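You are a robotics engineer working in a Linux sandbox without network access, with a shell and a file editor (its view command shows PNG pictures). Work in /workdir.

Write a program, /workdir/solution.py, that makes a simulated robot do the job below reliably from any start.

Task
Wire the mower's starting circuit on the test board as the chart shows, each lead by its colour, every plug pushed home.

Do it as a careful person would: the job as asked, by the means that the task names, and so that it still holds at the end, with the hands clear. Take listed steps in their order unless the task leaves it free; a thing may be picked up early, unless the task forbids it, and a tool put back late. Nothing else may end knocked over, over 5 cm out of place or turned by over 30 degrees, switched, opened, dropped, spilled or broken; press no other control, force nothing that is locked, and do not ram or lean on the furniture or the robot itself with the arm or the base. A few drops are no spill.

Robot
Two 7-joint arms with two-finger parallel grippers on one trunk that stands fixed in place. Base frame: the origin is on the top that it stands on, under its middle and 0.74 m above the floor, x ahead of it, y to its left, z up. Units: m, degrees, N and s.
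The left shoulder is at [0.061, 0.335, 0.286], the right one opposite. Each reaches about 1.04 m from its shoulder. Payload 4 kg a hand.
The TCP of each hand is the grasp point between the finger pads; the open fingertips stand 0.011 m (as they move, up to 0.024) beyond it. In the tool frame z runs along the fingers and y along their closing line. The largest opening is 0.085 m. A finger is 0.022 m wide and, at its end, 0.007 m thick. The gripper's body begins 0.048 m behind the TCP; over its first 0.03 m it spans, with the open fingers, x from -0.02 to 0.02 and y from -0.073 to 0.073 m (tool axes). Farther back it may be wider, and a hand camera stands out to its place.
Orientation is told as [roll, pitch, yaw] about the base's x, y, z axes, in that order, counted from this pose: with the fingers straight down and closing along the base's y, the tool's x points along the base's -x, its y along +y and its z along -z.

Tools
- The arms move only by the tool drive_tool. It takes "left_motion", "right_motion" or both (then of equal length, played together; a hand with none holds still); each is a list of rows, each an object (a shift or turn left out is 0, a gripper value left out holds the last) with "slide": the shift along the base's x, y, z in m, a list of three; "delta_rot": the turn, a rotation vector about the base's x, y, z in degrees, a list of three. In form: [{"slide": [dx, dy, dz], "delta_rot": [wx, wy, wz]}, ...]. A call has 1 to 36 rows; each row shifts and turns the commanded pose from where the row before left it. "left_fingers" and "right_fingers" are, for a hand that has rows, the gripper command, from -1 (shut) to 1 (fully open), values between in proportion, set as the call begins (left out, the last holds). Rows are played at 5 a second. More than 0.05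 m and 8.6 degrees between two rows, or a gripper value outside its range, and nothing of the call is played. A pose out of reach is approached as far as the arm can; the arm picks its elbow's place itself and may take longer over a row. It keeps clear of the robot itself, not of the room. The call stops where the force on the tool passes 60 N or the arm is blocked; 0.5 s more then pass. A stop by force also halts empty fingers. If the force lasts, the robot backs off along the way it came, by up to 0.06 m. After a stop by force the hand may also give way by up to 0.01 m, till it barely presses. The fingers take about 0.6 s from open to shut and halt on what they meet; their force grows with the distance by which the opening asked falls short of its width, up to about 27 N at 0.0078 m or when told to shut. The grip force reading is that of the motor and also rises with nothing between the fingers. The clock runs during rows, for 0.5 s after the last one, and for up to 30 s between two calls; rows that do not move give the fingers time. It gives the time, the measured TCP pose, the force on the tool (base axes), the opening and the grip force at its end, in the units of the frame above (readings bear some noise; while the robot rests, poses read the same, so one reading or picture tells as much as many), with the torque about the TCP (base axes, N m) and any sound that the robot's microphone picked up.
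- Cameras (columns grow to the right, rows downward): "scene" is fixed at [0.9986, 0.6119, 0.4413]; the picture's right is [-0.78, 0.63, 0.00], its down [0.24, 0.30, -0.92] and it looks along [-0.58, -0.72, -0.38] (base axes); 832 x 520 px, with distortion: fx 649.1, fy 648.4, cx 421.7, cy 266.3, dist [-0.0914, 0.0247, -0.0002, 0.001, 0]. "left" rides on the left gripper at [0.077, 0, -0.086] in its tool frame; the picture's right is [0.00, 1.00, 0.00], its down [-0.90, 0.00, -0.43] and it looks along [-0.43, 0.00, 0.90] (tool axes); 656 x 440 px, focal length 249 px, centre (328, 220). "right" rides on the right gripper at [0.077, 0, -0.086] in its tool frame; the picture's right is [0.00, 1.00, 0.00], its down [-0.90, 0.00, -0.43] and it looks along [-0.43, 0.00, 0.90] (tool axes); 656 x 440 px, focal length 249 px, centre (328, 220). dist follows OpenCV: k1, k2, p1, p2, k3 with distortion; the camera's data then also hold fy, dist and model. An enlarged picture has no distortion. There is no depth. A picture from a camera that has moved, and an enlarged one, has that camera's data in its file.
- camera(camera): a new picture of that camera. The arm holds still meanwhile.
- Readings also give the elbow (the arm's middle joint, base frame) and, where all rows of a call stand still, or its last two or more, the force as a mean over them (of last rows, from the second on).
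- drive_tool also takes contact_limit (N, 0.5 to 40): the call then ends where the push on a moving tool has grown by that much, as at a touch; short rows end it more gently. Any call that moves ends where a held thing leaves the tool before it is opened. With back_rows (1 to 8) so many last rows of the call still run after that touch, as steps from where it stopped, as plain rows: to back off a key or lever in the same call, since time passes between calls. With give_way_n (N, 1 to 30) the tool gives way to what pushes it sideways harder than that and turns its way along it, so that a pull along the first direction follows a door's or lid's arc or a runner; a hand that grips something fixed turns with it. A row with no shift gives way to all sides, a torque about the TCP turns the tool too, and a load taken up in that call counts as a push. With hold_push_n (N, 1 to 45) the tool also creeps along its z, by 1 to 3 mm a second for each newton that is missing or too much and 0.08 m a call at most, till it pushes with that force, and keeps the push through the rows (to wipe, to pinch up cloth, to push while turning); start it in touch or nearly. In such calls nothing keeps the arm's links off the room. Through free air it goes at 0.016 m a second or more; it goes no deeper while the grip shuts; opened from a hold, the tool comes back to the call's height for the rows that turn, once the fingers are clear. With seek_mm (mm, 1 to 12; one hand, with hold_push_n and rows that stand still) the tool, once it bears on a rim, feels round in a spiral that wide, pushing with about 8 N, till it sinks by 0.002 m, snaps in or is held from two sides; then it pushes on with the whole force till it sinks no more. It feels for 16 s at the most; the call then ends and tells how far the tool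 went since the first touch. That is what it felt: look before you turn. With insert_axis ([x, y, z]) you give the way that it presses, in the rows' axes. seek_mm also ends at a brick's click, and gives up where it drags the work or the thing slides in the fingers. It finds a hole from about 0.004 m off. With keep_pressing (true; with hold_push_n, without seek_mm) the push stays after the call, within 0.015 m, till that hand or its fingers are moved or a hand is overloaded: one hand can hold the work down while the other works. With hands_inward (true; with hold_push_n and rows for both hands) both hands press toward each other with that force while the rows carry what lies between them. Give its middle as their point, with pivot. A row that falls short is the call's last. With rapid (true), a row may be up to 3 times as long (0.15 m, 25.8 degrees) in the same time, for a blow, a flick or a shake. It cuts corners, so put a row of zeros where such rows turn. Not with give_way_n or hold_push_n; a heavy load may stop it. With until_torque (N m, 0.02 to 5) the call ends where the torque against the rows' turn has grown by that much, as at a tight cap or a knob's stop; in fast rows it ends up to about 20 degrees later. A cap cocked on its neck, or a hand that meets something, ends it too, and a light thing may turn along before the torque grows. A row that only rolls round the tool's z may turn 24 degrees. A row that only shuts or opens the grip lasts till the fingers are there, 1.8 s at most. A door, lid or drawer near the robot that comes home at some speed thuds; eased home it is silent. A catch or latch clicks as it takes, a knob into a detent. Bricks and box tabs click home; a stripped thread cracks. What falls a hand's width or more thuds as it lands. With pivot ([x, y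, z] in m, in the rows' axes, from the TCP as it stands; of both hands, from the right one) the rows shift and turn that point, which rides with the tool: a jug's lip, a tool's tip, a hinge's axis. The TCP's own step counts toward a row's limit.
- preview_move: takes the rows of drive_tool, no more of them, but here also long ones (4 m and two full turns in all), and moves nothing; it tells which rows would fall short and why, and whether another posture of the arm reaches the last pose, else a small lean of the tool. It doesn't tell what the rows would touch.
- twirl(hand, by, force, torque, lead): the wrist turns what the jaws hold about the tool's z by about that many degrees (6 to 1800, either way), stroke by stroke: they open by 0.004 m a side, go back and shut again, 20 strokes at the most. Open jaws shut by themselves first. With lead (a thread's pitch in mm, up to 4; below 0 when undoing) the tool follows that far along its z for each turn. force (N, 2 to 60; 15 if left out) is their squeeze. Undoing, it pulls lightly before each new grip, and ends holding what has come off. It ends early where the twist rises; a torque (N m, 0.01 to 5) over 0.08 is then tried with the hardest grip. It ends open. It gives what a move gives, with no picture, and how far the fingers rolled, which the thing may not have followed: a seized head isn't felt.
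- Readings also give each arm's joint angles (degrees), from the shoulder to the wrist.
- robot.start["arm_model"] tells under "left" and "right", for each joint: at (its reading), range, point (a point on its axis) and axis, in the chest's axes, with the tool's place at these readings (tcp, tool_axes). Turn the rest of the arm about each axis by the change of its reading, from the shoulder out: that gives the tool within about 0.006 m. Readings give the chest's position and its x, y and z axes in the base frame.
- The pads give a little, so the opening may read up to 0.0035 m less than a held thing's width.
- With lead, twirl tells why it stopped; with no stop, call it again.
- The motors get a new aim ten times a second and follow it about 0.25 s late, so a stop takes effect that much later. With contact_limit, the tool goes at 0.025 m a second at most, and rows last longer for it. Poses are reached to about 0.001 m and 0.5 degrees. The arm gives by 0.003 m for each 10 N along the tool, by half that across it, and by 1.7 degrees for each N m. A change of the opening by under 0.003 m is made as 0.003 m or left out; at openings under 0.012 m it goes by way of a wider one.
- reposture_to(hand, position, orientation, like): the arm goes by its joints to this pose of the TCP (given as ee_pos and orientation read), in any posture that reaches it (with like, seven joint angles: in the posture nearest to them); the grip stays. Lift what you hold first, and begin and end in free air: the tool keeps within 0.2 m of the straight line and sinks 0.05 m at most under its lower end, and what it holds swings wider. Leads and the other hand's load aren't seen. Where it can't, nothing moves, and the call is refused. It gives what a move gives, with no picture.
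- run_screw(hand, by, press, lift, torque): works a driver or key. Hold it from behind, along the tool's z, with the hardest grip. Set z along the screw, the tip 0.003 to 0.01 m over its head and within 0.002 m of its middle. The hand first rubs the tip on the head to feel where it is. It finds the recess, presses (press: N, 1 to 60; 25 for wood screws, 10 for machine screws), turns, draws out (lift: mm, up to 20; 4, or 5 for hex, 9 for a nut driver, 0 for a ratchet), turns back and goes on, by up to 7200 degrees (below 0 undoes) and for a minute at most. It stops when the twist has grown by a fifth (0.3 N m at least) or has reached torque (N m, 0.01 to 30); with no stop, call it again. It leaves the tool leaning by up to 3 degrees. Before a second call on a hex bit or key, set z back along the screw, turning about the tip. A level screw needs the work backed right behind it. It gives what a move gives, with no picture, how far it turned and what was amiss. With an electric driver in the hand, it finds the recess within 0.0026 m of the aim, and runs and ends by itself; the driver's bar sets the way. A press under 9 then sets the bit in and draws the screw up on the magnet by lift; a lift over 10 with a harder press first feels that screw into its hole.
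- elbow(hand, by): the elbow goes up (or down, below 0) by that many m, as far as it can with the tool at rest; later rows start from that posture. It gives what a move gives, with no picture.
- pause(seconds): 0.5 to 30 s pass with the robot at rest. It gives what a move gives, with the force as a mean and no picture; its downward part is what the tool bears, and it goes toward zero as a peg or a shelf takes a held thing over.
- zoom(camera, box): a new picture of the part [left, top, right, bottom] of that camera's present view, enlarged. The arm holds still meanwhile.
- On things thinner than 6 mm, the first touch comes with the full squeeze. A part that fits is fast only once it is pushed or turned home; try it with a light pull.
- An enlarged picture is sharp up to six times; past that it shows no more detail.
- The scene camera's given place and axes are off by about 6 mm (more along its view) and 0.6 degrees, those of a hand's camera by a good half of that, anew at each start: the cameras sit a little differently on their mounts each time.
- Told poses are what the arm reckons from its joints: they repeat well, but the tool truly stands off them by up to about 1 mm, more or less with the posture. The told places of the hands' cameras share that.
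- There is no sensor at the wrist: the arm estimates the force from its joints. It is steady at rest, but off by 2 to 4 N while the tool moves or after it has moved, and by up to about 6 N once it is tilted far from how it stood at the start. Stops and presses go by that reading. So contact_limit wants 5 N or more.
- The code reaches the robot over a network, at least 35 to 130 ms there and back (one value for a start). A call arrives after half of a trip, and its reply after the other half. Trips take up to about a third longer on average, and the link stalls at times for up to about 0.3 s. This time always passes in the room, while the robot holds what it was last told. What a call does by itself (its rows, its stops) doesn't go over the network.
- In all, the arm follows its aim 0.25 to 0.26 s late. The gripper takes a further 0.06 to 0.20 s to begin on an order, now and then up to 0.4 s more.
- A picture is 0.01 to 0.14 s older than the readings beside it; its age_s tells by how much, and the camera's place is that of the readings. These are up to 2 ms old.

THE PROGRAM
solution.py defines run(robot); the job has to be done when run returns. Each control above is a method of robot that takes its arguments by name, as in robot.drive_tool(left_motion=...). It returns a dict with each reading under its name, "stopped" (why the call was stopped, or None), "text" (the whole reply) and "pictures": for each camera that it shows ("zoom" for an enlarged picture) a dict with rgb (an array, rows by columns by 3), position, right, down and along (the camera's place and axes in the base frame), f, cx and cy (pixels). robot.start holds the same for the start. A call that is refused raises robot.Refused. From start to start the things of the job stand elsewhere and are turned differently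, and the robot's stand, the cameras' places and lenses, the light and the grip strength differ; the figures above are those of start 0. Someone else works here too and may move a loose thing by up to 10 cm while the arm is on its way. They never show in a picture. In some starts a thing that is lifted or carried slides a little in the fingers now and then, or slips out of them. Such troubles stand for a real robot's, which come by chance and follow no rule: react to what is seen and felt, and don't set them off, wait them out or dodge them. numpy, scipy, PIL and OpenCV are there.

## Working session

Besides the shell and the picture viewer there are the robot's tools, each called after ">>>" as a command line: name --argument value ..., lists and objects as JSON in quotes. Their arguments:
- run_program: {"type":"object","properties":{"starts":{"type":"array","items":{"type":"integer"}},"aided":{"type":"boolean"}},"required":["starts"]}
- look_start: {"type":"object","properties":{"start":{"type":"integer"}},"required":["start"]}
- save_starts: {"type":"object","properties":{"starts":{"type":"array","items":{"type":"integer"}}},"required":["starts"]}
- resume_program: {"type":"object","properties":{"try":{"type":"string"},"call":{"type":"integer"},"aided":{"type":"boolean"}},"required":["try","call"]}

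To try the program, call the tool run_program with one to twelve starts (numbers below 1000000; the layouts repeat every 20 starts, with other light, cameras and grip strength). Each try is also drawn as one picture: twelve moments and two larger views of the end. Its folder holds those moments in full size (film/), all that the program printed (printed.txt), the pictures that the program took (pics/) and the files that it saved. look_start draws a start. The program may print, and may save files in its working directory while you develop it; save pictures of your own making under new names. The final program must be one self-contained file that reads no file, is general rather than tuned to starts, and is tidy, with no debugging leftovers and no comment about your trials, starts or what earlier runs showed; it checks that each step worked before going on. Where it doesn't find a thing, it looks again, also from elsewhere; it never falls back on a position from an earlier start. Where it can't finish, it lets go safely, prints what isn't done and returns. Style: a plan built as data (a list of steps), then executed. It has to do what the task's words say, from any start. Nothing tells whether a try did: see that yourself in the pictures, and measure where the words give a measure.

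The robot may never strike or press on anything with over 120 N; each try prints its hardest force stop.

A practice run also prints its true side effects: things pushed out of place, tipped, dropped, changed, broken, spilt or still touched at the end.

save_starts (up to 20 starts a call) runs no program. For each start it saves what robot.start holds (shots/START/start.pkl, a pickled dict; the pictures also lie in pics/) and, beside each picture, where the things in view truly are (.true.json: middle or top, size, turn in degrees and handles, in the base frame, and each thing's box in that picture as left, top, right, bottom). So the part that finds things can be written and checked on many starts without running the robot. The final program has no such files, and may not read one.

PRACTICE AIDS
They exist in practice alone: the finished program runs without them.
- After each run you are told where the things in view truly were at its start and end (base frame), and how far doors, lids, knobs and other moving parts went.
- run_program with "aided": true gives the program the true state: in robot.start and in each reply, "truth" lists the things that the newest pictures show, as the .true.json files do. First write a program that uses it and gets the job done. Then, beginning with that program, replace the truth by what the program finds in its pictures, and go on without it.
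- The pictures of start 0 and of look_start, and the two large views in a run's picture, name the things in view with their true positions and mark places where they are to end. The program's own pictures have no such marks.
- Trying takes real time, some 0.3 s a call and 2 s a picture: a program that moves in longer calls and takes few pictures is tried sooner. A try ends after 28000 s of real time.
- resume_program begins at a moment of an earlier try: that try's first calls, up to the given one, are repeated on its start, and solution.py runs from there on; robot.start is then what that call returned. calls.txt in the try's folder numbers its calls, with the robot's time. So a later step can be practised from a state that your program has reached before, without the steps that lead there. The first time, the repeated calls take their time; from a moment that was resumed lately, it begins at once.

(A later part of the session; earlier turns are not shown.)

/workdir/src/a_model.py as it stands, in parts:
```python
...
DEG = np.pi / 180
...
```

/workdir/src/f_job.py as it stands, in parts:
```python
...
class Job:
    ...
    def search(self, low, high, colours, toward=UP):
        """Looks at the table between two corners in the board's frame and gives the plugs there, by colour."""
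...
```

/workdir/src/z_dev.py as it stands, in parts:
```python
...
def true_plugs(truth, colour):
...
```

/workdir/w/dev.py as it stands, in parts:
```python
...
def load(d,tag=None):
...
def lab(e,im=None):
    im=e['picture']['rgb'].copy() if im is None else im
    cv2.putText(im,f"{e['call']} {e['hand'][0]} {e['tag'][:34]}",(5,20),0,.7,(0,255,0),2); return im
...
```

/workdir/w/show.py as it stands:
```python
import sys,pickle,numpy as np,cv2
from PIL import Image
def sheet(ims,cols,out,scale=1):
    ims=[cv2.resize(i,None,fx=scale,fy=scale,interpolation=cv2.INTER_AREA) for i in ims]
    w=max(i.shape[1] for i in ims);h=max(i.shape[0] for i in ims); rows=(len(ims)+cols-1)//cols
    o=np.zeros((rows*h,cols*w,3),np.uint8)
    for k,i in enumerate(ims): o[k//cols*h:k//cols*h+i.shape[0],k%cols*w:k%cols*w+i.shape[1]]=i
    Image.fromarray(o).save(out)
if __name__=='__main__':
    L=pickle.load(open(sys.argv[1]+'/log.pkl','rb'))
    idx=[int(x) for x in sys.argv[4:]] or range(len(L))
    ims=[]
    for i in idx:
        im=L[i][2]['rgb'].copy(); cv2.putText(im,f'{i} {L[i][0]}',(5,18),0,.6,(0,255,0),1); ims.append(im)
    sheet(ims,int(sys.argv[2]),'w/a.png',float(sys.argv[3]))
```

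>>> run_program --starts '[201,204,205,206,207,208,209,210,212,214,215,217]' --aided true

```text
start 201: the program ran to its end; ended at 2802 s after 1610 calls; force stops 0; side effects: tb yellow lead a on the floor; tb yellow lead b on the floor; picture: runs/017_start201/film.png
truly, at the start (base frame, m): red lead middle [0.375, -0.521, 0.003]; red plug middle [0.5, -0.513, 0.006], turned 104.0 degrees; red plug middle [0.488, -0.467, 0.006], turned 104.0 degrees; blue lead middle [0.386, 0.201, 0.003]; blue plug middle [0.488, 0.173, 0.006], turned 88.0 degrees; blue plug middle [0.49, 0.221, 0.006], turned 87.0 degrees; black lead middle [0.307, -0.372, 0.003]; black plug middle [0.419, -0.428, 0.006], turned 75.0 degrees; black plug middle [0.432, -0.382, 0.006], turned 75.0 degrees; yellow lead middle [0.393, 0.296, 0.003]; yellow plug middle [0.513, 0.283, 0.006], turned 95.0 degrees; yellow plug middle [0.508, 0.331, 0.006], turned 95.0 degrees; wiring chart middle [0.189, -0.024, 0.133], turned 90.0 degrees
truly, at the end (base frame, m): red lead middle [0.342, -0.097, 0.176]; red plug middle [0.361, -0.201, 0.109], turned 154.0 degrees; red plug middle [0.356, 0.0, 0.083], turned -169.0 degrees; blue lead middle [0.359, -0.019, 0.093]; blue plug middle [0.356, 0.046, 0.083], turned -136.0 degrees; blue plug middle [0.462, -0.058, 0.061], turned 69.0 degrees; black lead middle [0.474, -0.295, 0.086]; black plug middle [0.571, -0.398, 0.006], turned -82.0 degrees; black plug middle [0.361, -0.269, 0.109], turned -80.0 degrees; leaflet middle [0.093, 0.79, 0.133], turned 90.0 degrees
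yellow lead: its plug in solenoid COIL is gone
yellow lead: its plug isn't where it was seen
yellow lead: its plug isn't where it was seen
yellow lead: no loose plug of it was found
yellow lead: no loose plug of it was found
yellow lead: no loose plug of it was found
yellow lead: no loose plug of it was found
yellow lead: no loose plug of it was found
yellow lead: no loose plug of it was found
yellow lead: no loose plug of it was found
TROUBLE in wire the yellow lead it took too many attempts
blue lead: its plug in solenoid OUT is gone
blue lead: the left arm didn't get there (stopped (left hand): the held thing left the tool; the commanded pose is now the measured one)
blue lead: its plug in solenoid OUT is gone
blue lead: its plug in motor + is gone
blue lead: its plug isn't where it was seen
blue lead: no way was found to handle its plug
TROUBLE in wire the blue lead it took too many attempts
black lead: its plug in motor - is gone
black lead: its plug in motor - is gone
black lead: its plug isn't where it was seen
black lead: no loose plug of it was found
black lead: the hole of battery - wasn't found
black lead: its plug in battery - is proud
TROUBLE in wire the black lead it took too many attempts
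plugged 4 proud set() failures [10, 0, 6, 6]

start 204: the program ran to its end; ended at 2467 s after 1377 calls; force stops 0; side effects: none; picture: runs/017_start204/film.png
truly, at the start (base frame, m): red lead middle [0.448, -0.452, 0.003]; red plug middle [0.563, -0.502, 0.006], turned 77.0 degrees; red plug middle [0.573, -0.455, 0.006], turned 77.0 degrees; blue lead middle [0.473, 0.128, 0.003]; blue plug middle [0.57, 0.09, 0.006], turned 109.0 degrees; blue plug middle [0.554, 0.136, 0.006], turned 109.0 degrees; black lead middle [0.434, -0.38, 0.003]; black plug middle [0.553, -0.417, 0.006], turned 83.0 degrees; black plug middle [0.559, -0.37, 0.006], turned 83.0 degrees; yellow lead middle [0.379, 0.263, 0.003]; yellow plug middle [0.498, 0.248, 0.006], turned 94.0 degrees; yellow plug middle [0.495, 0.296, 0.006], turned 94.0 degrees; wiring chart middle [0.171, -0.002, 0.133], turned 89.0 degrees
truly, at the end (base frame, m): red lead middle [0.303, -0.105, 0.144]; red plug middle [0.361, -0.201, 0.109], turned 165.0 degrees; red plug middle [0.356, 0.0, 0.083], turned -163.0 degrees; blue lead middle [0.371, 0.125, 0.024]; blue plug middle [0.363, 0.2, 0.006], turned 107.0 degrees; blue plug middle [0.356, 0.032, 0.078], turned 18.0 degrees; black lead middle [0.286, -0.168, 0.106]; black plug middle [0.371, -0.252, 0.105], turned -177.0 degrees; black plug middle [0.351, -0.243, 0.104], turned -3.0 degrees; yellow lead middle [0.229, 0.248, 0.005]; yellow plug middle [0.296, 0.248, 0.006], turned 24.0 degrees; yellow plug middle [0.292, 0.294, 0.006], turned -149.0 degrees; leaflet middle [0.093, 0.79, 0.133], turned 90.0 degrees
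yellow lead: its plug in switch START is gone
yellow lead: no way was found to handle its plug
yellow lead: no way was found to handle its plug
yellow lead: its plug in solenoid COIL is gone
yellow lead: no way was found to handle its plug
yellow lead: no way was found to handle its plug
TROUBLE in wire the yellow lead it took too many attempts
blue lead: its plug in motor + is gone
blue lead: no loose plug of it was found
blue lead: no loose plug of it was found
blue lead: its plug slipped out of the fingers
blue lead: the fingers shut to 0.0079 m, which isn't a plug alone
blue lead: no loose plug of it was found
blue lead: its plug in solenoid OUT is gone
TROUBLE in wire the blue lead it took too many attempts
black lead: the hole of battery - wasn't found
black lead: its plug in battery - is gone
black lead: its plug in battery - is gone
black lead: no loose plug of it was found
black lead: no loose plug of it was found
black lead: no way was found to handle its plug
black lead: no loose plug of it was found
black lead: its plug isn't where it was seen
black lead: no loose plug of it was found
black lead: its plug isn't where it was seen
TROUBLE in wire the black lead it took too many attempts
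plugged 2 proud set() failures [6, 0, 7, 10]

start 205: the program ran to its end; ended at 2059 s after 1177 calls; force stops 1, the hardest at 60 N; side effects: tb blue lead is still touched; picture: runs/017_start205/film.png
truly, at the start (base frame, m): red lead middle [0.163, -0.916, 0.003]; red plug middle [0.287, -0.925, 0.006], turned 97.0 degrees; red plug middle [0.282, -0.878, 0.006], turned 97.0 degrees; blue lead middle [0.122, -0.231, 0.003]; blue plug middle [0.224, -0.203, 0.006], turned 92.0 degrees; black lead middle [0.252, -0.736, 0.003]; black plug middle [0.369, -0.767, 0.006], turned 77.0 degrees; black plug middle [0.379, -0.72, 0.006], turned 77.0 degrees; yellow lead middle [0.259, -0.198, 0.003]; yellow plug middle [0.37, -0.241, 0.006], turned 117.0 degrees; yellow plug middle [0.348, -0.198, 0.006], turned 117.0 degrees; rusty rewind spring middle [0.332, 0.09, 0.006], turned 90.0 degrees
truly, at the end (base frame, m): red lead middle [0.11, -0.503, 0.129]; red plug middle [0.161, -0.601, 0.109], turned 106.0 degrees; red plug middle [0.156, -0.4, 0.083], turned -178.0 degrees; blue lead middle [0.107, -0.291, 0.075]; blue plug middle [0.156, -0.354, 0.083], turned 126.0 degrees; blue plug middle [0.125, -0.203, 0.006], turned -170.0 degrees; black lead middle [0.095, -0.581, 0.112]; black plug middle [0.068, -0.611, 0.008], turned -94.0 degrees; black plug middle [0.161, -0.67, 0.11], turned -14.0 degrees; yellow lead middle [0.213, -0.497, 0.079]; yellow plug middle [0.156, -0.446, 0.083], turned -169.0 degrees; yellow plug middle [0.266, -0.588, 0.063], turned 175.0 degrees
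yellow lead: its plug in solenoid COIL is proud
TROUBLE in wire the blue lead it took too many attempts
black lead: its plug in battery - is gone
black lead: no loose plug of it was found
black lead: no loose plug of it was found
black lead: its plug in battery - is gone
black lead: its plug in battery - is proud
black lead: no loose plug of it was found
black lead: no loose plug of it was found
TROUBLE in wire the black lead it took too many attempts
plugged 6 proud set() failures [1, 0, 0, 7]

start 206: the program ran to its end; ended at 3713 s after 2161 calls; force stops 0; side effects: tb blue lead is still touched; picture: runs/017_start206/film.png
truly, at the start (base frame, m): red lead middle [0.109, -0.839, 0.003]; red plug middle [0.233, -0.838, 0.006], turned 98.0 degrees; red plug middle [0.226, -0.79, 0.006], turned 98.0 degrees; blue lead middle [0.149, -0.223, 0.003]; blue plug middle [0.253, -0.243, 0.006], turned 92.0 degrees; blue plug middle [0.251, -0.195, 0.006], turned 92.0 degrees; black lead middle [0.219, -0.775, 0.003]; black plug middle [0.341, -0.789, 0.006], turned 88.0 degrees; black plug middle [0.343, -0.742, 0.006], turned 88.0 degrees; yellow lead middle [0.252, -0.11, 0.003]; yellow plug middle [0.372, -0.112, 0.006], turned 100.0 degrees; yellow plug middle [0.364, -0.065, 0.006], turned 100.0 degrees; rusty rewind spring middle [0.332, 0.09, 0.006], turned 90.0 degrees; yellow scrap tray middle [0.142, 0.06, 0.014], turned 90.0 degrees; wiring chart middle [-0.066, -0.627, 0.133], turned 102.0 degrees; rope reel middle [0.212, 0.21, 0.014], turned 90.0 degrees
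truly, at the end (base frame, m): red lead middle [0.293, -0.337, 0.022]; red plug middle [0.162, -0.401, 0.078], turned -34.0 degrees; red plug middle [0.341, -0.436, 0.006], turned 102.0 degrees; blue lead middle [0.147, -0.296, 0.036]; blue plug middle [0.041, -0.252, 0.006], turned -94.0 degrees; blue plug middle [0.158, -0.365, 0.08], turned 57.0 degrees; black lead middle [0.162, -0.61, 0.092]; black plug middle [0.074, -0.638, 0.008], turned -92.0 degrees; black plug middle [0.226, -0.587, 0.02], turned 3.0 degrees; yellow lead middle [0.1, -0.382, 0.03]; yellow plug middle [0.075, -0.47, 0.006], turned 53.0 degrees; yellow plug middle [0.172, -0.435, 0.078], turned 121.0 degrees; wiring chart middle [-0.066, -0.627, 0.133], turned 102.0 degrees
yellow lead: its plug in solenoid COIL is gone
yellow lead: its plug in solenoid COIL is gone
yellow lead: no way was found to handle its plug
yellow lead: no way was found to handle its plug
yellow lead: no way was found to handle its plug
yellow lead: no way was found to handle its plug
yellow lead: no way was found to handle its plug
yellow lead: its plug isn't where it was seen
yellow lead: no way was found to handle its plug
yellow lead: no way was found to handle its plug
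TROUBLE in wire the yellow lead it took too many attempts
red lead: the hole of battery + wasn't found
red lead: its plug in battery + is proud
red lead: its plug isn't where it was seen
red lead: no loose plug of it was found
red lead: the hole of solenoid IN wasn't found
red lead: the hole of solenoid IN wasn't found
red lead: the right arm didn't get there (stopped (right hand): the held thing left the tool; the commanded pose is now the measured one)
red lead: the hole of solenoid IN wasn't found
red lead: its plug in solenoid IN is gone
TROUBLE in wire the red lead it took too many attempts
blue lead: the left arm didn't get there (stopped (left hand): the held thing left the tool; the commanded pose is now the measured one)
blue lead: its plug in solenoid OUT is proud
blue lead: the fingers shut to 0.0040 m, which isn't a plug alone
blue lead: its plug in solenoid OUT is proud
blue lead: its plug in solenoid OUT is proud
blue lead: its plug in solenoid OUT is gone
blue lead: no way was found to handle its plug
blue lead: no way was found to handle its plug
TROUBLE in wire the blue lead it took too many attempts
black lead: its plug in battery - is gone
black lead: its plug in battery - is gone
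black lead: no way was found to handle its plug
black lead: no way was found to handle its plug
black lead: no way was found to handle its plug
black lead: no way was found to handle its plug
black lead: no way was found to handle its plug
black lead: no way was found to handle its plug
black lead: no way was found to handle its plug
black lead: no way was found to handle its plug
TROUBLE in wire the black lead it took too many attempts
plugged 1 proud {'solenoid IN'} failures [10, 9, 8, 10]

start 207: the program ran to its end; ended at 2183 s after 1245 calls; force stops 0; side effects: tb blue lead is still touched; picture: runs/017_start207/film.png
truly, at the start (base frame, m): red lead middle [0.161, -0.848, 0.003]; red plug middle [0.276, -0.897, 0.006], turned 78.0 degrees; red plug middle [0.286, -0.85, 0.006], turned 78.0 degrees; blue lead middle [0.119, -0.246, 0.003]; blue plug middle [0.223, -0.259, 0.006], turned 96.0 degrees; blue plug middle [0.219, -0.212, 0.006], turned 96.0 degrees; black lead middle [0.261, -0.818, 0.003]; black plug middle [0.386, -0.837, 0.006], turned 121.0 degrees; black plug middle [0.362, -0.796, 0.006], turned 121.0 degrees; yellow lead middle [0.137, -0.052, 0.003]; yellow plug middle [0.239, -0.112, 0.006], turned 68.0 degrees; yellow plug middle [0.257, -0.068, 0.006], turned 68.0 degrees; rusty rewind spring middle [0.332, 0.09, 0.006], turned 90.0 degrees; yellow scrap tray middle [0.142, 0.06, 0.014], turned 90.0 degrees; rope reel middle [0.212, 0.21, 0.014], turned 90.0 degrees
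truly, at the end (base frame, m): red lead middle [0.11, -0.502, 0.138]; red plug middle [0.161, -0.601, 0.109], turned 105.0 degrees; red plug middle [0.156, -0.4, 0.083], turned -161.0 degrees; blue lead middle [0.17, -0.3, 0.033]; blue plug middle [0.173, -0.299, 0.018], turned -67.0 degrees; blue plug middle [0.218, -0.358, 0.018], turned 150.0 degrees; black lead middle [0.162, -0.53, 0.085]; black plug middle [0.236, -0.608, 0.07], turned 124.0 degrees; black plug middle [0.277, -0.492, 0.064], turned 110.0 degrees; yellow lead middle [0.216, -0.477, 0.087]; yellow plug middle [0.266, -0.588, 0.063], turned -117.0 degrees; yellow plug middle [0.156, -0.446, 0.083], turned 74.0 degrees
blue lead: its plug in solenoid OUT is proud
blue lead: its plug in solenoid OUT is proud
blue lead: the left arm didn't get there (stopped (left hand): the held thing left the tool; the commanded pose is now the measured one)
blue lead: no way was found to handle its plug
blue lead: no way was found to handle its plug
blue lead: its plug isn't where it was seen
blue lead: its plug in solenoid OUT is gone
TROUBLE in wire the blue lead it took too many attempts
black lead: its plug in battery - is gone
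black lead: its plug in battery - is gone
black lead: its plug isn't where it was seen
black lead: its plug in motor - is gone
black lead: no loose plug of it was found
black lead: no way was found to handle its plug
black lead: no way was found to handle its plug
black lead: its plug isn't where it was seen
TROUBLE in wire the black lead it took too many attempts
plugged 5 proud {'solenoid OUT'} failures [0, 0, 7, 8]

start 208: the program ran to its end; ended at 3452 s after 1826 calls; force stops 0; side effects: none; picture: runs/017_start208/film.png
truly, at the start (base frame, m): red lead middle [0.129, -0.926, 0.003]; red plug middle [0.254, -0.92, 0.006], turned 104.0 degrees; red plug middle [0.242, -0.873, 0.006], turned 104.0 degrees; blue lead middle [0.207, -0.189, 0.003]; blue plug middle [0.303, -0.234, 0.006], turned 78.0 degrees; blue plug middle [0.313, -0.188, 0.006], turned 78.0 degrees; black lead middle [0.266, -0.749, 0.003]; black plug middle [0.38, -0.733, 0.006], turned 95.0 degrees; black plug middle [0.376, -0.685, 0.006], turned 95.0 degrees; yellow lead middle [0.113, -0.09, 0.003]; yellow plug middle [0.232, -0.106, 0.006], turned 94.0 degrees; yellow plug middle [0.229, -0.058, 0.006], turned 94.0 degrees; rusty rewind spring middle [0.332, 0.09, 0.006], turned 90.0 degrees
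truly, at the end (base frame, m): red lead middle [0.139, -0.494, 0.11]; red plug middle [0.161, -0.601, 0.109], turned 150.0 degrees; red plug middle [0.155, -0.403, 0.083], turned -176.0 degrees; blue lead middle [0.189, -0.362, 0.09]; blue plug middle [0.245, -0.273, 0.011], turned 144.0 degrees; blue plug middle [0.156, -0.354, 0.083], turned -139.0 degrees; black lead middle [0.398, -0.562, -0.05]; black plug middle [0.435, -0.561, -0.236], turned -179.0 degrees; black plug middle [0.252, -0.54, 0.024], turned -164.0 degrees; yellow lead middle [0.26, -0.725, 0.02]; yellow plug middle [0.216, -0.618, 0.019], turned 171.0 degrees; yellow plug middle [0.217, -0.668, 0.022], turned -23.0 degrees; wiring chart middle [-0.055, -0.612, 0.133], turned 97.0 degrees
yellow lead: its plug in solenoid COIL is proud
yellow lead: its plug in switch START is gone
yellow lead: no way was found to handle its plug
yellow lead: no way was found to handle its plug
yellow lead: its plug slipped out of the fingers
yellow lead: no loose plug of it was found
yellow lead: no way was found to handle its plug
yellow lead: no way was found to handle its plug
TROUBLE in wire the yellow lead it took too many attempts
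red lead: its plug in battery + is proud
red lead: its plug in solenoid IN is proud
red lead: the left arm didn't get there (stopped (left hand): the held thing left the tool; the commanded pose is now the measured one)
red lead: the left arm didn't get there (stopped (left hand): the held thing left the tool; the commanded pose is now the measured one)
red lead: its plug in battery + is proud
red lead: its plug in battery + is proud
red lead: its plug in battery + is proud
TROUBLE in wire the red lead it took too many attempts
blue lead: its plug in solenoid OUT is proud
blue lead: its plug in solenoid OUT is proud
blue lead: no loose plug of it was found
blue lead: its plug isn't where it was seen
blue lead: its plug isn't where it was seen
blue lead: its plug in solenoid OUT is proud
TROUBLE in wire the blue lead it took too many attempts
black lead: its plug in motor - is gone
black lead: no loose plug of it was found
black lead: no way was found to handle its plug
black lead: no loose plug of it was found
black lead: the fingers shut to 0.0024 m, which isn't a plug alone
black lead: no way was found to handle its plug
black lead: its plug isn't where it was seen
black lead: no way was found to handle its plug
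black lead: no way was found to handle its plug
black lead: its plug isn't where it was seen
black lead: no loose plug of it was found
TROUBLE in wire the black lead it took too many attempts
plugged 3 proud {'battery +'} failures [8, 7, 6, 11]

start 209: the program ran to its end; ended at 3347 s after 1876 calls; force stops 1, the hardest at 60 N; side effects: none; picture: runs/017_start209/film.png
truly, at the start (base frame, m): red lead middle [0.233, -0.842, 0.003]; red plug middle [0.335, -0.898, 0.006], turned 57.0 degrees; red plug middle [0.36, -0.858, 0.006], turned 57.0 degrees; blue lead middle [0.3, -0.262, 0.003]; blue plug middle [0.363, -0.343, 0.006], turned 94.0 degrees; blue plug middle [0.36, -0.295, 0.006], turned 94.0 degrees; black lead middle [0.12, -0.775, 0.003]; black plug middle [0.239, -0.814, 0.006], turned 83.0 degrees; black plug middle [0.245, -0.766, 0.006], turned 83.0 degrees; yellow lead middle [0.185, -0.141, 0.003]; yellow plug middle [0.305, -0.132, 0.006], turned 106.0 degrees; yellow plug middle [0.292, -0.085, 0.006], turned 106.0 degrees; wiring chart middle [-0.086, -0.612, 0.133], turned 89.0 degrees; rusty rewind spring middle [0.332, 0.09, 0.006], turned 90.0 degrees; yellow scrap tray middle [0.142, 0.06, 0.014], turned 90.0 degrees; rope reel middle [0.212, 0.21, 0.014], turned 90.0 degrees
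truly, at the end (base frame, m): red lead middle [0.197, -0.528, 0.09]; red plug middle [0.168, -0.614, 0.109], turned 138.0 degrees; red plug middle [0.163, -0.399, 0.084], turned -144.0 degrees; blue lead middle [0.201, -0.299, 0.062]; blue plug middle [0.145, -0.362, 0.085], turned 144.0 degrees; blue plug middle [0.336, -0.314, 0.009], turned 117.0 degrees; black lead middle [0.302, -0.587, 0.06]; black plug middle [0.238, -0.68, 0.069], turned 127.0 degrees; black plug middle [0.446, -0.557, -0.05], turned 73.0 degrees; yellow lead middle [0.418, -0.691, 0.026]; yellow plug middle [0.421, -0.566, 0.006], turned 67.0 degrees; yellow plug middle [0.357, -0.768, 0.006], turned 106.0 degrees; wiring chart middle [-0.086, -0.612, 0.133], turned 89.0 degrees
yellow lead: its plug in solenoid COIL is gone
yellow lead: something is in the way to its plug
yellow lead: no loose plug of it was found
yellow lead: no loose plug of it was found
yellow lead: its plug in switch START is proud
yellow lead: the fingers shut to 0.0000 m, which isn't a plug alone
TROUBLE in wire the yellow lead it took too many attempts
red lead: its plug in solenoid IN is proud
red lead: no loose plug of it was found
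red lead: no loose plug of it was found
red lead: the right arm didn't get there (stopped (right hand): the held thing left the tool; the commanded pose is now the measured one)
red lead: its plug in battery + is proud
red lead: no loose plug of it was found
red lead: no loose plug of it was found
red lead: no loose plug of it was found
TROUBLE in wire the red lead it took too many attempts
blue lead: its plug in solenoid OUT is proud
blue lead: no loose plug of it was found
blue lead: the left arm didn't get there (None)
blue lead: no loose plug of it was found
blue lead: no loose plug of it was found
blue lead: reposture_to was refused: it found no way there; nothing moved
blue lead: something is in the way to its plug
TROUBLE in wire the blue lead it took too many attempts
black lead: its plug in battery - is gone
black lead: its plug in motor - is proud
black lead: its plug in motor - is gone
black lead: no loose plug of it was found
black lead: its plug in battery - is gone
black lead: no loose plug of it was found
black lead: no loose plug of it was found
black lead: no way was found to handle its plug
TROUBLE in wire the black lead it took too many attempts
plugged 0 proud set() failures [6, 8, 7, 8]

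start 210: the program ran to its end; ended at 1887 s after 1164 calls; force stops 0; side effects: tb blue lead is still touched; picture: runs/017_start210/film.png
truly, at the start (base frame, m): red lead middle [0.184, -0.836, 0.003]; red plug middle [0.281, -0.915, 0.006], turned 62.0 degrees; red plug middle [0.303, -0.872, 0.006], turned 62.0 degrees; blue lead middle [0.182, -0.238, 0.003]; blue plug middle [0.285, -0.264, 0.006], turned 89.0 degrees; blue plug middle [0.286, -0.216, 0.006], turned 89.0 degrees; black lead middle [0.117, -0.731, 0.008]; black plug middle [0.217, -0.796, 0.006], turned 67.0 degrees; black plug middle [0.236, -0.752, 0.006], turned 67.0 degrees; yellow lead middle [0.143, -0.042, 0.003]; yellow plug middle [0.25, -0.088, 0.006], turned 71.0 degrees; yellow plug middle [0.265, -0.043, 0.006], turned 71.0 degrees; wiring chart middle [-0.069, -0.632, 0.133], turned 102.0 degrees; rusty rewind spring middle [0.332, 0.09, 0.006], turned 90.0 degrees
truly, at the end (base frame, m): red lead middle [0.109, -0.502, 0.128]; red plug middle [0.161, -0.601, 0.109], turned 113.0 degrees; red plug middle [0.156, -0.4, 0.083], turned 156.0 degrees; blue lead middle [0.119, -0.286, 0.068]; blue plug middle [0.156, -0.354, 0.083], turned 105.0 degrees; blue plug middle [0.118, -0.209, 0.006], turned -122.0 degrees; black lead middle [0.154, -0.698, 0.059]; black plug middle [0.269, -0.766, 0.009], turned -64.0 degrees; black plug middle [0.161, -0.669, 0.109], turned 122.0 degrees; yellow lead middle [0.217, -0.477, 0.089]; yellow plug middle [0.266, -0.588, 0.063], turned -119.0 degrees; yellow plug middle [0.156, -0.446, 0.083], turned 76.0 degrees; wiring chart middle [-0.069, -0.632, 0.133], turned 102.0 degrees
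yellow lead: the right arm didn't get there (stopped (right hand): the held thing left the tool; the commanded pose is now the measured one)
blue lead: its plug slipped out of the fingers
blue lead: reposture_to was refused: it found no way there; nothing moved
TROUBLE in wire the blue lead it took too many attempts
black lead: its plug in battery - is gone
black lead: something is in the way to its plug
black lead: its plug in battery - is gone
black lead: no loose plug of it was found
black lead: no loose plug of it was found
TROUBLE in wire the black lead it took too many attempts
plugged 6 proud set() failures [1, 0, 2, 5]

start 212: the program ran to its end; ended at 2456 s after 1412 calls; force stops 0; side effects: none; picture: runs/017_start212/film.png
truly, at the start (base frame, m): red lead middle [0.445, -0.432, 0.003]; red plug middle [0.57, -0.425, 0.006], turned 104.0 degrees; red plug middle [0.558, -0.378, 0.006], turned 104.0 degrees; blue lead middle [0.497, 0.231, 0.003]; blue plug middle [0.579, 0.165, 0.006], turned 98.0 degrees; blue plug middle [0.573, 0.213, 0.006], turned 98.0 degrees; black lead middle [0.31, -0.282, 0.003]; black plug middle [0.435, -0.29, 0.006], turned 97.0 degrees; black plug middle [0.429, -0.242, 0.006], turned 97.0 degrees; yellow lead middle [0.313, 0.45, 0.003]; yellow plug middle [0.406, 0.375, 0.006], turned 62.0 degrees; yellow plug middle [0.429, 0.417, 0.006], turned 61.0 degrees; wiring chart middle [0.175, -0.029, 0.133], turned 95.0 degrees; yellow scrap tray middle [0.342, 0.56, 0.014], turned 90.0 degrees; rusty rewind spring middle [0.532, 0.59, 0.006], turned 90.0 degrees
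truly, at the end (base frame, m): red lead middle [0.42, -0.005, 0.115]; red plug middle [0.361, -0.101, 0.109], turned -123.0 degrees; red plug middle [0.356, 0.1, 0.083], turned -12.0 degrees; blue lead middle [0.405, 0.156, 0.051]; blue plug middle [0.342, 0.145, 0.078], turned -17.0 degrees; blue plug middle [0.409, 0.227, 0.008], turned -132.0 degrees; black lead middle [0.294, -0.257, 0.006]; black plug middle [0.419, -0.224, 0.006], turned 101.0 degrees; yellow lead middle [0.369, -0.051, 0.116]; yellow plug middle [0.356, 0.054, 0.083], turned 61.0 degrees; yellow plug middle [0.466, -0.088, 0.063], turned 120.0 degrees; leaflet middle [0.093, 0.89, 0.133], turned 90.0 degrees
yellow lead: the hole of solenoid COIL wasn't found
yellow lead: the fingers shut to 0.0000 m, which isn't a plug alone
red lead: its plug in battery + is proud
blue lead: its plug in motor + is gone
blue lead: no loose plug of it was found
blue lead: no way was found to handle its plug
blue lead: its plug in solenoid OUT is proud
blue lead: its plug in solenoid OUT is gone
blue lead: no way was found to handle its plug
blue lead: its plug isn't where it was seen
TROUBLE in wire the blue lead it took too many attempts
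black lead: its plug in battery - is gone
black lead: no way was found to handle its plug
black lead: no way was found to handle its plug
black lead: no way was found to handle its plug
black lead: no way was found to handle its plug
black lead: no way was found to handle its plug
black lead: no way was found to handle its plug
black lead: its plug isn't where it was seen
black lead: no way was found to handle its plug
black lead: no way was found to handle its plug
black lead: no way was found to handle its plug
TROUBLE in wire the black lead it took too many attempts
plugged 4 proud set() failures [2, 1, 7, 11]

start 214: the program ran to its end; ended at 2877 s after 1758 calls; force stops 0; side effects: tb yellow lead is still touched; picture: runs/017_start214/film.png
truly, at the start (base frame, m): red lead middle [0.158, -0.863, 0.003]; red plug middle [0.273, -0.915, 0.006], turned 77.0 degrees; red plug middle [0.284, -0.868, 0.006], turned 77.0 degrees; blue lead middle [0.098, -0.168, 0.003]; blue plug middle [0.204, -0.163, 0.006], turned 106.0 degrees; blue plug middle [0.19, -0.117, 0.006], turned 106.0 degrees; black lead middle [0.246, -0.781, 0.003]; black plug middle [0.369, -0.805, 0.006], turned 89.0 degrees; black plug middle [0.369, -0.758, 0.006], turned 89.0 degrees; yellow lead middle [0.246, -0.144, 0.003]; yellow plug middle [0.364, -0.123, 0.006], turned 112.0 degrees; yellow plug middle [0.347, -0.078, 0.006], turned 112.0 degrees; rusty rewind spring middle [0.332, 0.09, 0.006], turned 90.0 degrees; wiring chart middle [-0.098, -0.599, 0.133], turned 88.0 degrees; yellow scrap tray middle [0.142, 0.06, 0.014], turned 90.0 degrees; rope reel middle [0.212, 0.21, 0.014], turned 90.0 degrees
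truly, at the end (base frame, m): red lead middle [0.183, -0.489, 0.183]; red plug middle [0.161, -0.601, 0.109], turned 131.0 degrees; red plug middle [0.156, -0.4, 0.083], turned 8.0 degrees; blue lead middle [0.201, -0.38, 0.116]; blue plug middle [0.156, -0.354, 0.083], turned -176.0 degrees; blue plug middle [0.266, -0.447, 0.063], turned -17.0 degrees; black lead middle [0.204, -0.596, 0.092]; black plug middle [0.161, -0.669, 0.109], turned -87.0 degrees; black plug middle [0.266, -0.493, 0.063], turned 64.0 degrees; yellow lead middle [0.123, -0.351, 0.05]; yellow plug middle [0.093, -0.393, 0.006], turned 33.0 degrees; yellow plug middle [0.093, -0.421, 0.006], turned 31.0 degrees
yellow lead: its plug in solenoid COIL is gone
yellow lead: its plug isn't where it was seen
yellow lead: its plug in solenoid COIL is gone
yellow lead: its plug isn't where it was seen
yellow lead: no loose plug of it was found
yellow lead: no loose plug of it was found
yellow lead: no way was found to handle its plug
yellow lead: its plug isn't where it was seen
yellow lead: the fingers shut to 0.0028 m, which isn't a plug alone
TROUBLE in wire the yellow lead it took too many attempts
red lead: its plug in solenoid IN is gone
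red lead: no loose plug of it was found
red lead: no loose plug of it was found
blue lead: reposture_to was refused: it found no way there; nothing moved
blue lead: the hole of motor + wasn't found
black lead: its plug in battery - is gone
black lead: its plug in battery - is gone
black lead: its plug in battery - is gone
black lead: its plug in battery - is gone
TROUBLE in wire the black lead it took too many attempts
plugged 6 proud set() failures [9, 3, 2, 4]

start 215: the program ran to its end; ended at 2885 s after 1678 calls; force stops 0; side effects: none; picture: runs/017_start215/film.png
truly, at the start (base frame, m): red lead middle [0.105, -0.66, 0.003]; red plug middle [0.228, -0.682, 0.006], turned 91.0 degrees; red plug middle [0.227, -0.634, 0.006], turned 91.0 degrees; blue lead middle [0.242, -0.158, 0.003]; blue plug middle [0.35, -0.14, 0.006], turned 128.0 degrees; blue plug middle [0.321, -0.103, 0.006], turned 128.0 degrees; black lead middle [0.259, -0.737, 0.003]; black plug middle [0.377, -0.695, 0.006], turned 120.0 degrees; black plug middle [0.352, -0.654, 0.006], turned 120.0 degrees; yellow lead middle [0.179, -0.007, 0.003]; yellow plug middle [0.3, -0.004, 0.006], turned 103.0 degrees; yellow plug middle [0.289, 0.043, 0.006], turned 103.0 degrees; rusty rewind spring middle [0.332, 0.19, 0.006], turned 90.0 degrees; yellow scrap tray middle [0.142, 0.16, 0.014], turned 90.0 degrees
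truly, at the end (base frame, m): red lead middle [0.116, -0.463, 0.07]; red plug middle [0.161, -0.501, 0.109], turned 10.0 degrees; red plug middle [0.099, -0.457, 0.006], turned -12.0 degrees; blue lead middle [0.13, -0.203, 0.051]; blue plug middle [0.156, -0.254, 0.083], turned 123.0 degrees; blue plug middle [0.242, -0.165, 0.008], turned 139.0 degrees; black lead middle [0.148, -0.537, 0.104]; black plug middle [0.226, -0.527, 0.041], turned -42.0 degrees; black plug middle [0.181, -0.455, 0.054], turned 105.0 degrees; yellow lead middle [0.182, -0.417, 0.08]; yellow plug middle [0.266, -0.488, 0.068], turned 56.0 degrees; yellow plug middle [0.156, -0.346, 0.083], turned -166.0 degrees
yellow lead: its plug in solenoid COIL is gone
yellow lead: its plug isn't where it was seen
yellow lead: its plug in solenoid COIL is proud
yellow lead: no way was found to handle its plug
yellow lead: reposture_to was refused: it found no way there; nothing moved
yellow lead: its plug in switch START is proud
TROUBLE in wire the yellow lead it took too many attempts
red lead: its plug in battery + is proud
red lead: its plug in battery + is gone
red lead: no way was found to handle its plug
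red lead: no loose plug of it was found
red lead: no loose plug of it was found
red lead: no loose plug of it was found
TROUBLE in wire the red lead it took too many attempts
blue lead: the fingers shut to 0.0000 m, which isn't a plug alone
TROUBLE in wire the blue lead it took too many attempts
black lead: its plug in battery - is gone
black lead: its plug in battery - is gone
black lead: no loose plug of it was found
black lead: no loose plug of it was found
black lead: no loose plug of it was found
black lead: no loose plug of it was found
black lead: no way was found to handle its plug
black lead: no loose plug of it was found
black lead: no loose plug of it was found
black lead: no way was found to handle its plug
TROUBLE in wire the black lead it took too many attempts
plugged 4 proud {'switch START'} failures [6, 6, 1, 10]

start 217: the program ran to its end; ended at 1275 s after 783 calls; force stops 0; side effects: tb blue lead is still touched; picture: runs/017_start217/film.png
truly, at the start (base frame, m): red lead middle [0.128, -0.883, 0.002]; red plug middle [0.248, -0.846, 0.006], turned 119.0 degrees; red plug middle [0.221, -0.799, 0.006], turned 119.0 degrees; blue lead middle [0.134, -0.182, 0.003]; blue plug middle [0.24, -0.181, 0.006], turned 104.0 degrees; blue plug middle [0.229, -0.134, 0.006], turned 104.0 degrees; black lead middle [0.268, -0.785, 0.003]; black plug middle [0.384, -0.738, 0.006], turned 123.0 degrees; black plug middle [0.358, -0.698, 0.006], turned 123.0 degrees; yellow lead middle [0.259, -0.087, 0.003]; yellow plug middle [0.372, -0.128, 0.006], turned 82.0 degrees; yellow plug middle [0.379, -0.081, 0.006], turned 82.0 degrees; rusty rewind spring middle [0.332, 0.14, 0.006], turned 90.0 degrees; yellow scrap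 tray middle [0.142, 0.11, 0.014], turned 90.0 degrees; rope reel middle [0.212, 0.26, 0.014], turned 90.0 degrees
truly, at the end (base frame, m): red lead middle [0.112, -0.45, 0.135]; red plug middle [0.161, -0.551, 0.109], turned 100.0 degrees; red plug middle [0.156, -0.35, 0.083], turned -133.0 degrees; blue lead middle [0.091, -0.255, 0.065]; blue plug middle [0.156, -0.304, 0.083], turned 128.0 degrees; blue plug middle [0.105, -0.131, 0.006], turned -173.0 degrees; black lead middle [0.216, -0.572, 0.093]; black plug middle [0.266, -0.443, 0.063], turned 29.0 degrees; black plug middle [0.161, -0.619, 0.109], turned 121.0 degrees; yellow lead middle [0.241, -0.423, 0.098]; yellow plug middle [0.156, -0.396, 0.083], turned 42.0 degrees; yellow plug middle [0.266, -0.538, 0.063], turned 133.0 degrees
TROUBLE in wire the blue lead it took too many attempts
plugged 7 proud set() failures [0, 0, 0, 0]
```

```bash
cd /workdir; grep -v "found\|option" runs/017_start201/notes.txt | sed -n '/wire the yellow/,$p' | head -32 | cut -c1-170; echo; grep -v "found\|option" runs/017_start210/notes.txt | sed -n '/wire the black/,$p' | head -26 | cut -c1-170
```

```text
[74 t137] == wire the yellow lead
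[81 t168] move right 2.3 [0.508, 0.283, 0.006, 5.0, 1.0, 37.0, 180.0] [0.356, -0.046, 0.087, -15.0, 90.0, 37.0, 180.0]
[89 t188] close [0.73, 0.76] 0.68 [-0.2334  1.1397 -0.5828]
[89 t188]    lying 0.68 err(along,y,w) [-0.8  1.4 -0.5] tilt 88.7 true tilt 90 yaw 95.0 z 0.006
[91 t193]    gap mm -0.253
[94 t197]    prior 0.68 err(along,y,w) [-0.9  0.3 -1.1] tilt 88.7 true tilt 90 yaw 95.0 z 0.047
[94 t197]    kept 0.49 err(along,y,w) [-0.4  0.7 -0.8] tilt 89.0 true tilt 90 yaw 95.0 z 0.047
[94 t197]    slid 0.69 err(along,y,w) [-0.   0.5 -5.4] tilt 73.6 true tilt 90 yaw 95.0 z 0.047
[102 t207]    prior 0.69 err(along,y,w) [-0.1 -0.1 -5.2] tilt 17.9 true tilt 0 yaw 74.0 z 0.123
[102 t207]    kept 0.64 err(along,y,w) [ 1.   0.2 -5.4] tilt 18.2 true tilt 0 yaw 74.0 z 0.123
[102 t207]    slid 0.73 err(along,y,w) [ 4.5 -0.4 -6.5] tilt 24.3 true tilt 0 yaw 74.0 z 0.123
[104 t209] socket 0.23 [1.6051 3.7971 0.0757]
[105 t210]    settle mm [-0.076   0.3989 -0.0255]
[106 t214] peck 0 0 depth 6.806
[107 t216] push 15 9.647 0.012 None
[109 t220]    settle mm [0.061  0.4904 0.2825]
[110 t221] no neck
[112 t227] TROUBLE its plug in solenoid COIL is gone
[112 t227] move right 0.4 [0.356, -0.046, 0.087, 285.0, 90.0, 60.0, 180.0] [0.356, -0.046, 0.087, 285.0, 90.0, 60.0, 180.0]
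[118 t239]    settle mm [ 0.0203 -0.137  -0.7846]
[119 t241] no neck
[145 t275] move left 3.1 [0.371, 0.523, 0.006, 6.0, 1.0, 0.0, 0.0] [0.433, 0.461, 0.006, 90.0, 0.0, 0.0, 0.0]
[152 t296] close [] 0.27 [-2.2472 -4.3435 -1.3572]
[152 t296] TROUBLE its plug isn't where it was seen
[185 t329] move right 4.3 [0.377, -0.118, 0.018, -38.0, 0.0, 0.0, 180.0] [0.593, -0.019, 0.006, -73.0, 0.0, 0.0, 180.0]
[195 t360] close [] 0.05 [ 0.7499 -2.8021 -0.2309]
[195 t360] TROUBLE its plug isn't where it was seen
[238 t425] move right 3.1 [0.435, 0.239, 0.006, 50.0, 1.0, 30.0, 180.0] [0.573, 0.281, 0.006, 90.0, 0.0, 30.0, 180.0]
[245 t450] close [0.82, 0.8] 0.68 [-0.2284 -0.8817  0.1211]
[245 t450]    lying 0.68 err(along,y,w) [ 0.7  1.  -0.2] tilt 88.5 true tilt 88 yaw 140.0 z 0.006
[247 t455]    gap mm 2.686
[250 t460]    gap mm -0.2137

[640 t1075] == wire the black lead
[648 t1085] move right 2.1 [0.225, -0.743, 0.006, -18.0, 0.0, 0.0, 180.0] [0.372, -0.899, 0.006, -33.0, 0.0, 0.0, 180.0]
[655 t1104] close [0.82, 0.82] 0.53 [-0.5082  1.4012 -0.6779]
[655 t1104]    lying 0.53 err(along,y,w) [-1.1  0.8 -0.9] tilt 89.7 true tilt 90 yaw 72.0 z 0.006
[657 t1109]    gap mm 0.5002
[660 t1113]    prior 0.53 err(along,y,w) [-1.   0.6 -0.9] tilt 89.7 true tilt 90 yaw 72.0 z 0.045
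[660 t1113]    kept 0.61 err(along,y,w) [-0.5  0.8 -0.9] tilt 89.5 true tilt 90 yaw 72.0 z 0.045
[660 t1113]    slid 0.61 err(along,y,w) [-0.5  0.8 -0.9] tilt 89.4 true tilt 90 yaw 72.0 z 0.045
[677 t1138] move right 1.2 [0.368, -0.899, 0.006, -53.0, 1.0, 30.0, 180.0] [0.16, -0.668, 0.113, 15.0, 90.0, 30.0, 180.0]
[683 t1150] close [0.68, 0.73] 0.5 [ 1.9182 -0.3898 -0.3316]
[683 t1150]    lying 0.5 err(along,y,w) [-0.4 -0.1 -0.5] tilt 89.0 true tilt 90 yaw 37.0 z 0.006
[685 t1155]    gap mm 0.2027
[688 t1159]    prior 0.5 err(along,y,w) [-1.   0.4 -0.5] tilt 89.0 true tilt 90 yaw 37.0 z 0.045
[688 t1159]    kept 0.52 err(along,y,w) [-0.4  0.6 -0.7] tilt 87.8 true tilt 90 yaw 37.0 z 0.045
[688 t1159]    slid 0.65 err(along,y,w) [-0.5  0.2 -4.4] tilt 75.9 true tilt 90 yaw 37.0 z 0.045
[696 t1170]    prior 0.65 err(along,y,w) [-0.7  1.1 -4.8] tilt 13.5 true tilt 3 yaw 120.0 z 0.149
[696 t1170]    kept 0.66 err(along,y,w) [-1.1  1.9 -5.1] tilt 11.9 true tilt 3 yaw 120.0 z 0.149
[696 t1170]    slid 0.68 err(along,y,w) [ 1.6  2.  -4. ] tilt 18.1 true tilt 3 yaw 120.0 z 0.149
[698 t1171] socket 0.17 [-1.7925  0.4293  0.3046]
[699 t1172]    settle mm [-0.1757 -0.1071 -0.2846]
[700 t1175] peck 0 0 depth -0.05283
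[704 t1178]    settle mm [ 0.5278 -0.0808 -0.0588]
[705 t1180] peck 3 0 depth 0.7228
[709 t1183]    settle mm [-0.5259 -0.3275 -0.6862]
[710 t1185] peck -3 0 depth -0.4732
[712 t1187]    settle mm [-0.1555  0.1192  0.4248]
```

```bash
cd /workdir/w; cat > t26.py <<'EOF'
# in-hand dataset
from dev import *
import re
H=[]
for d in sorted(glob.glob('/workdir/runs/017*')):
    N=open(d+'/notes.txt').read().splitlines(); col=None; colat={}
    for l in N:
        m=re.search(r'== wire the (\w+)',l)
        if m: col=m.group(1)
        if ' prior ' in l: colat[int(l[1:].split()[0])]=col
    for e in load(d,'measure'):
        if e['call'] not in colat: continue
        col=colat[e['call']]; pos,R=e['pose']
        T=true_plugs(e['truth'],col)
        if not T: continue
        c,u,t=min(T,key=lambda t:np.linalg.norm(t[0]-pos))
        e['colour']=col; e['run']=d[-3:]; e['t']=t; e['c']=c; e['truth']=None
        e['picture']['rgb']=cv2.imencode('.png',e['picture']['rgb'])[1]
        H.append(e)
pickle.dump(H,open('H.pkl','wb')); print(len(H))
EOF
python3 t26.py; cat > t27.py <<'EOF'
from dev import *
H=pickle.load(open('H.pkl','rb'))
def true_of(e):
    pos,R=e['pose']; c=e['c']; tilt=e['t']['tilt']*DEG
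    # axis lies in the tool's x-z plane; its angle to the vertical is known
    a=np.linspace(-np.pi,np.pi,7201); U=np.c_[np.cos(a),0*a,np.sin(a)]@R.T
    ok=np.abs(np.arccos(np.clip(np.abs(U[:,2]),0,1))-min(tilt,np.pi-tilt))
    return U,ok,c
def pic(e):
    e=dict(e); e['picture']={**e['picture'],'rgb':cv2.imdecode(e['picture']['rgb'],1)}; return e
if __name__=='__main__':
    ims=[]
    for run,call in [('201',94),('201',102),('210',688),('210',696),('210',660)]:
        e=pic([e for e in H if e['run']==run and e['call']==call][0]); ims.append(lab(e))
    e=pic([e for e in H if e['run']=='206'][0]); ims.append(lab(e))
    sheet(ims,3,'a.png',0.7)
EOF
python3 t27.py
```

```text
458
```

View /workdir/w/a.png

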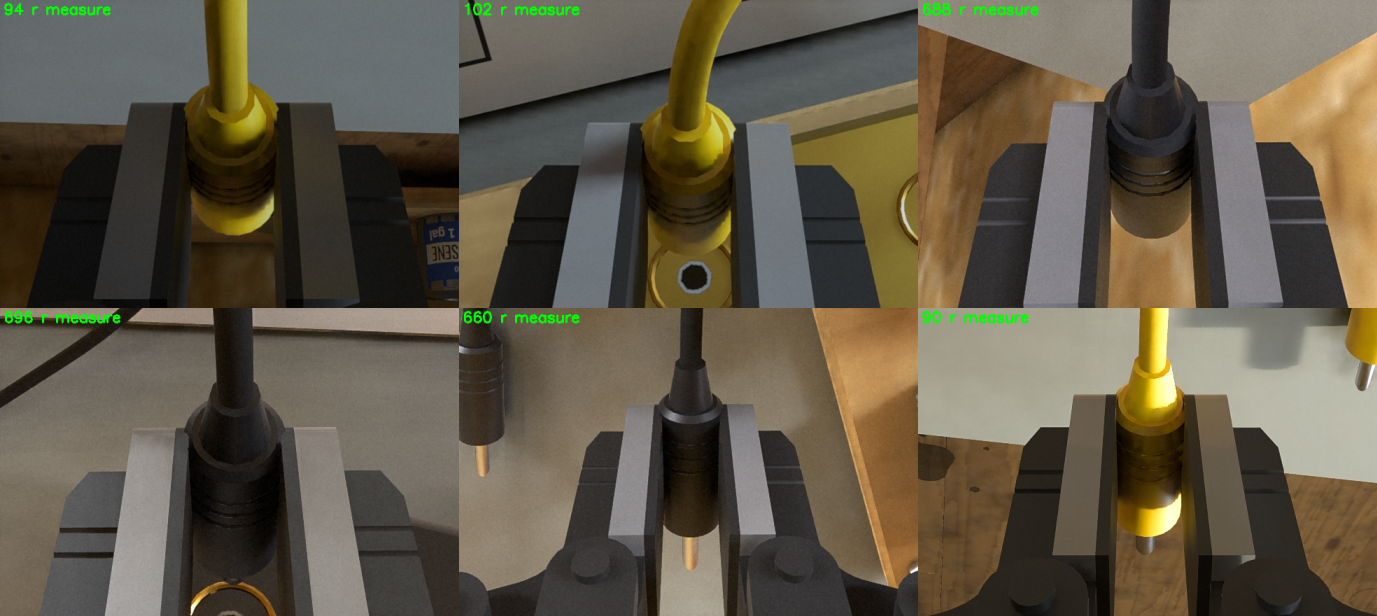

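```bash
cd /workdir/w; cat > t28.py <<'EOF'
from t27 import *
rows=[]
for a,b in zip(H,H[1:]):
    if a['run']==b['run'] and a['tag'].startswith('measure/take') and b['tag'].startswith('measure/insert') and b['call']-a['call']<12:
        la,lb=[(e['c']-e['pose'][0])@e['pose'][1] for e in (a,b)]
        # the lean at lift from the tool's tilt, the plug being level; upright later
        def leans(e):
            U,ok,c=true_of(e); a=np.linspace(-np.pi,np.pi,7201); i=[k for k in range(1,7200) if ok[k]<=ok[k-1] and ok[k]<=ok[k+1] and ok[k]<0.06]
            return a[i]
        A,B=leans(a),leans(b)
        A=A[np.sin(A)>0]; B=B[np.sin(B)>0]
        d=min([abs(x-y) for x in A for y in B],default=9)
        rows.append((a['run'],b['call'],np.round((lb-la)*1000,1),round(d/DEG,1),a['t']['tilt'],b['t']['tilt']))
print(len(rows))
sh=np.array([np.linalg.norm(r[2]) for r in rows]); print(np.percentile(sh,[50,75,90,95,100]).round(1), np.percentile([r[3] for r in rows],[50,75,90,95,100]))
for r in rows:
    if np.linalg.norm(r[2])>2 or r[3]>4: print(*r)
EOF
python3 t28.py; cd ..; grep -h "left the tool\|slipped" runs/017*/notes.txt | wc -l;  grep -h "\] move" runs/017*/notes.txt | wc -l
```

```text
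0
11
362Traceback (most recent call last):
  File "/workdir/w/t28.py", line 15, in <module>
    sh=np.array([np.linalg.norm(r[2]) for r in rows]); print(np.percentile(sh,[50,75,90,95,100]).round(1), np.percentile([r[3] for r in rows],[50,75,90,95,100]))
                                                             ~~~~~~~~~~~~~^^^^^^^^^^^^^^^^^^^^^^
    return _quantile_unchecked(
        a, q, axis, out, overwrite_input, method, keepdims, weights)
    return _ureduce(a,
                    func=_quantile_ureduce_func,
    ...<5 lines>...
                    overwrite_input=overwrite_input,
                    method=method)
    r = func(a, **kwargs)
    result = _quantile(arr,
                       quantiles=q,
    ...<2 lines>...
                       out=out,
                       weights=wgt)
    slices_having_nans = np.isnan(arr[-1, ...])
                                  ~~~^^^^^^^^^
IndexError: index -1 is out of bounds for axis 0 with size 0
```

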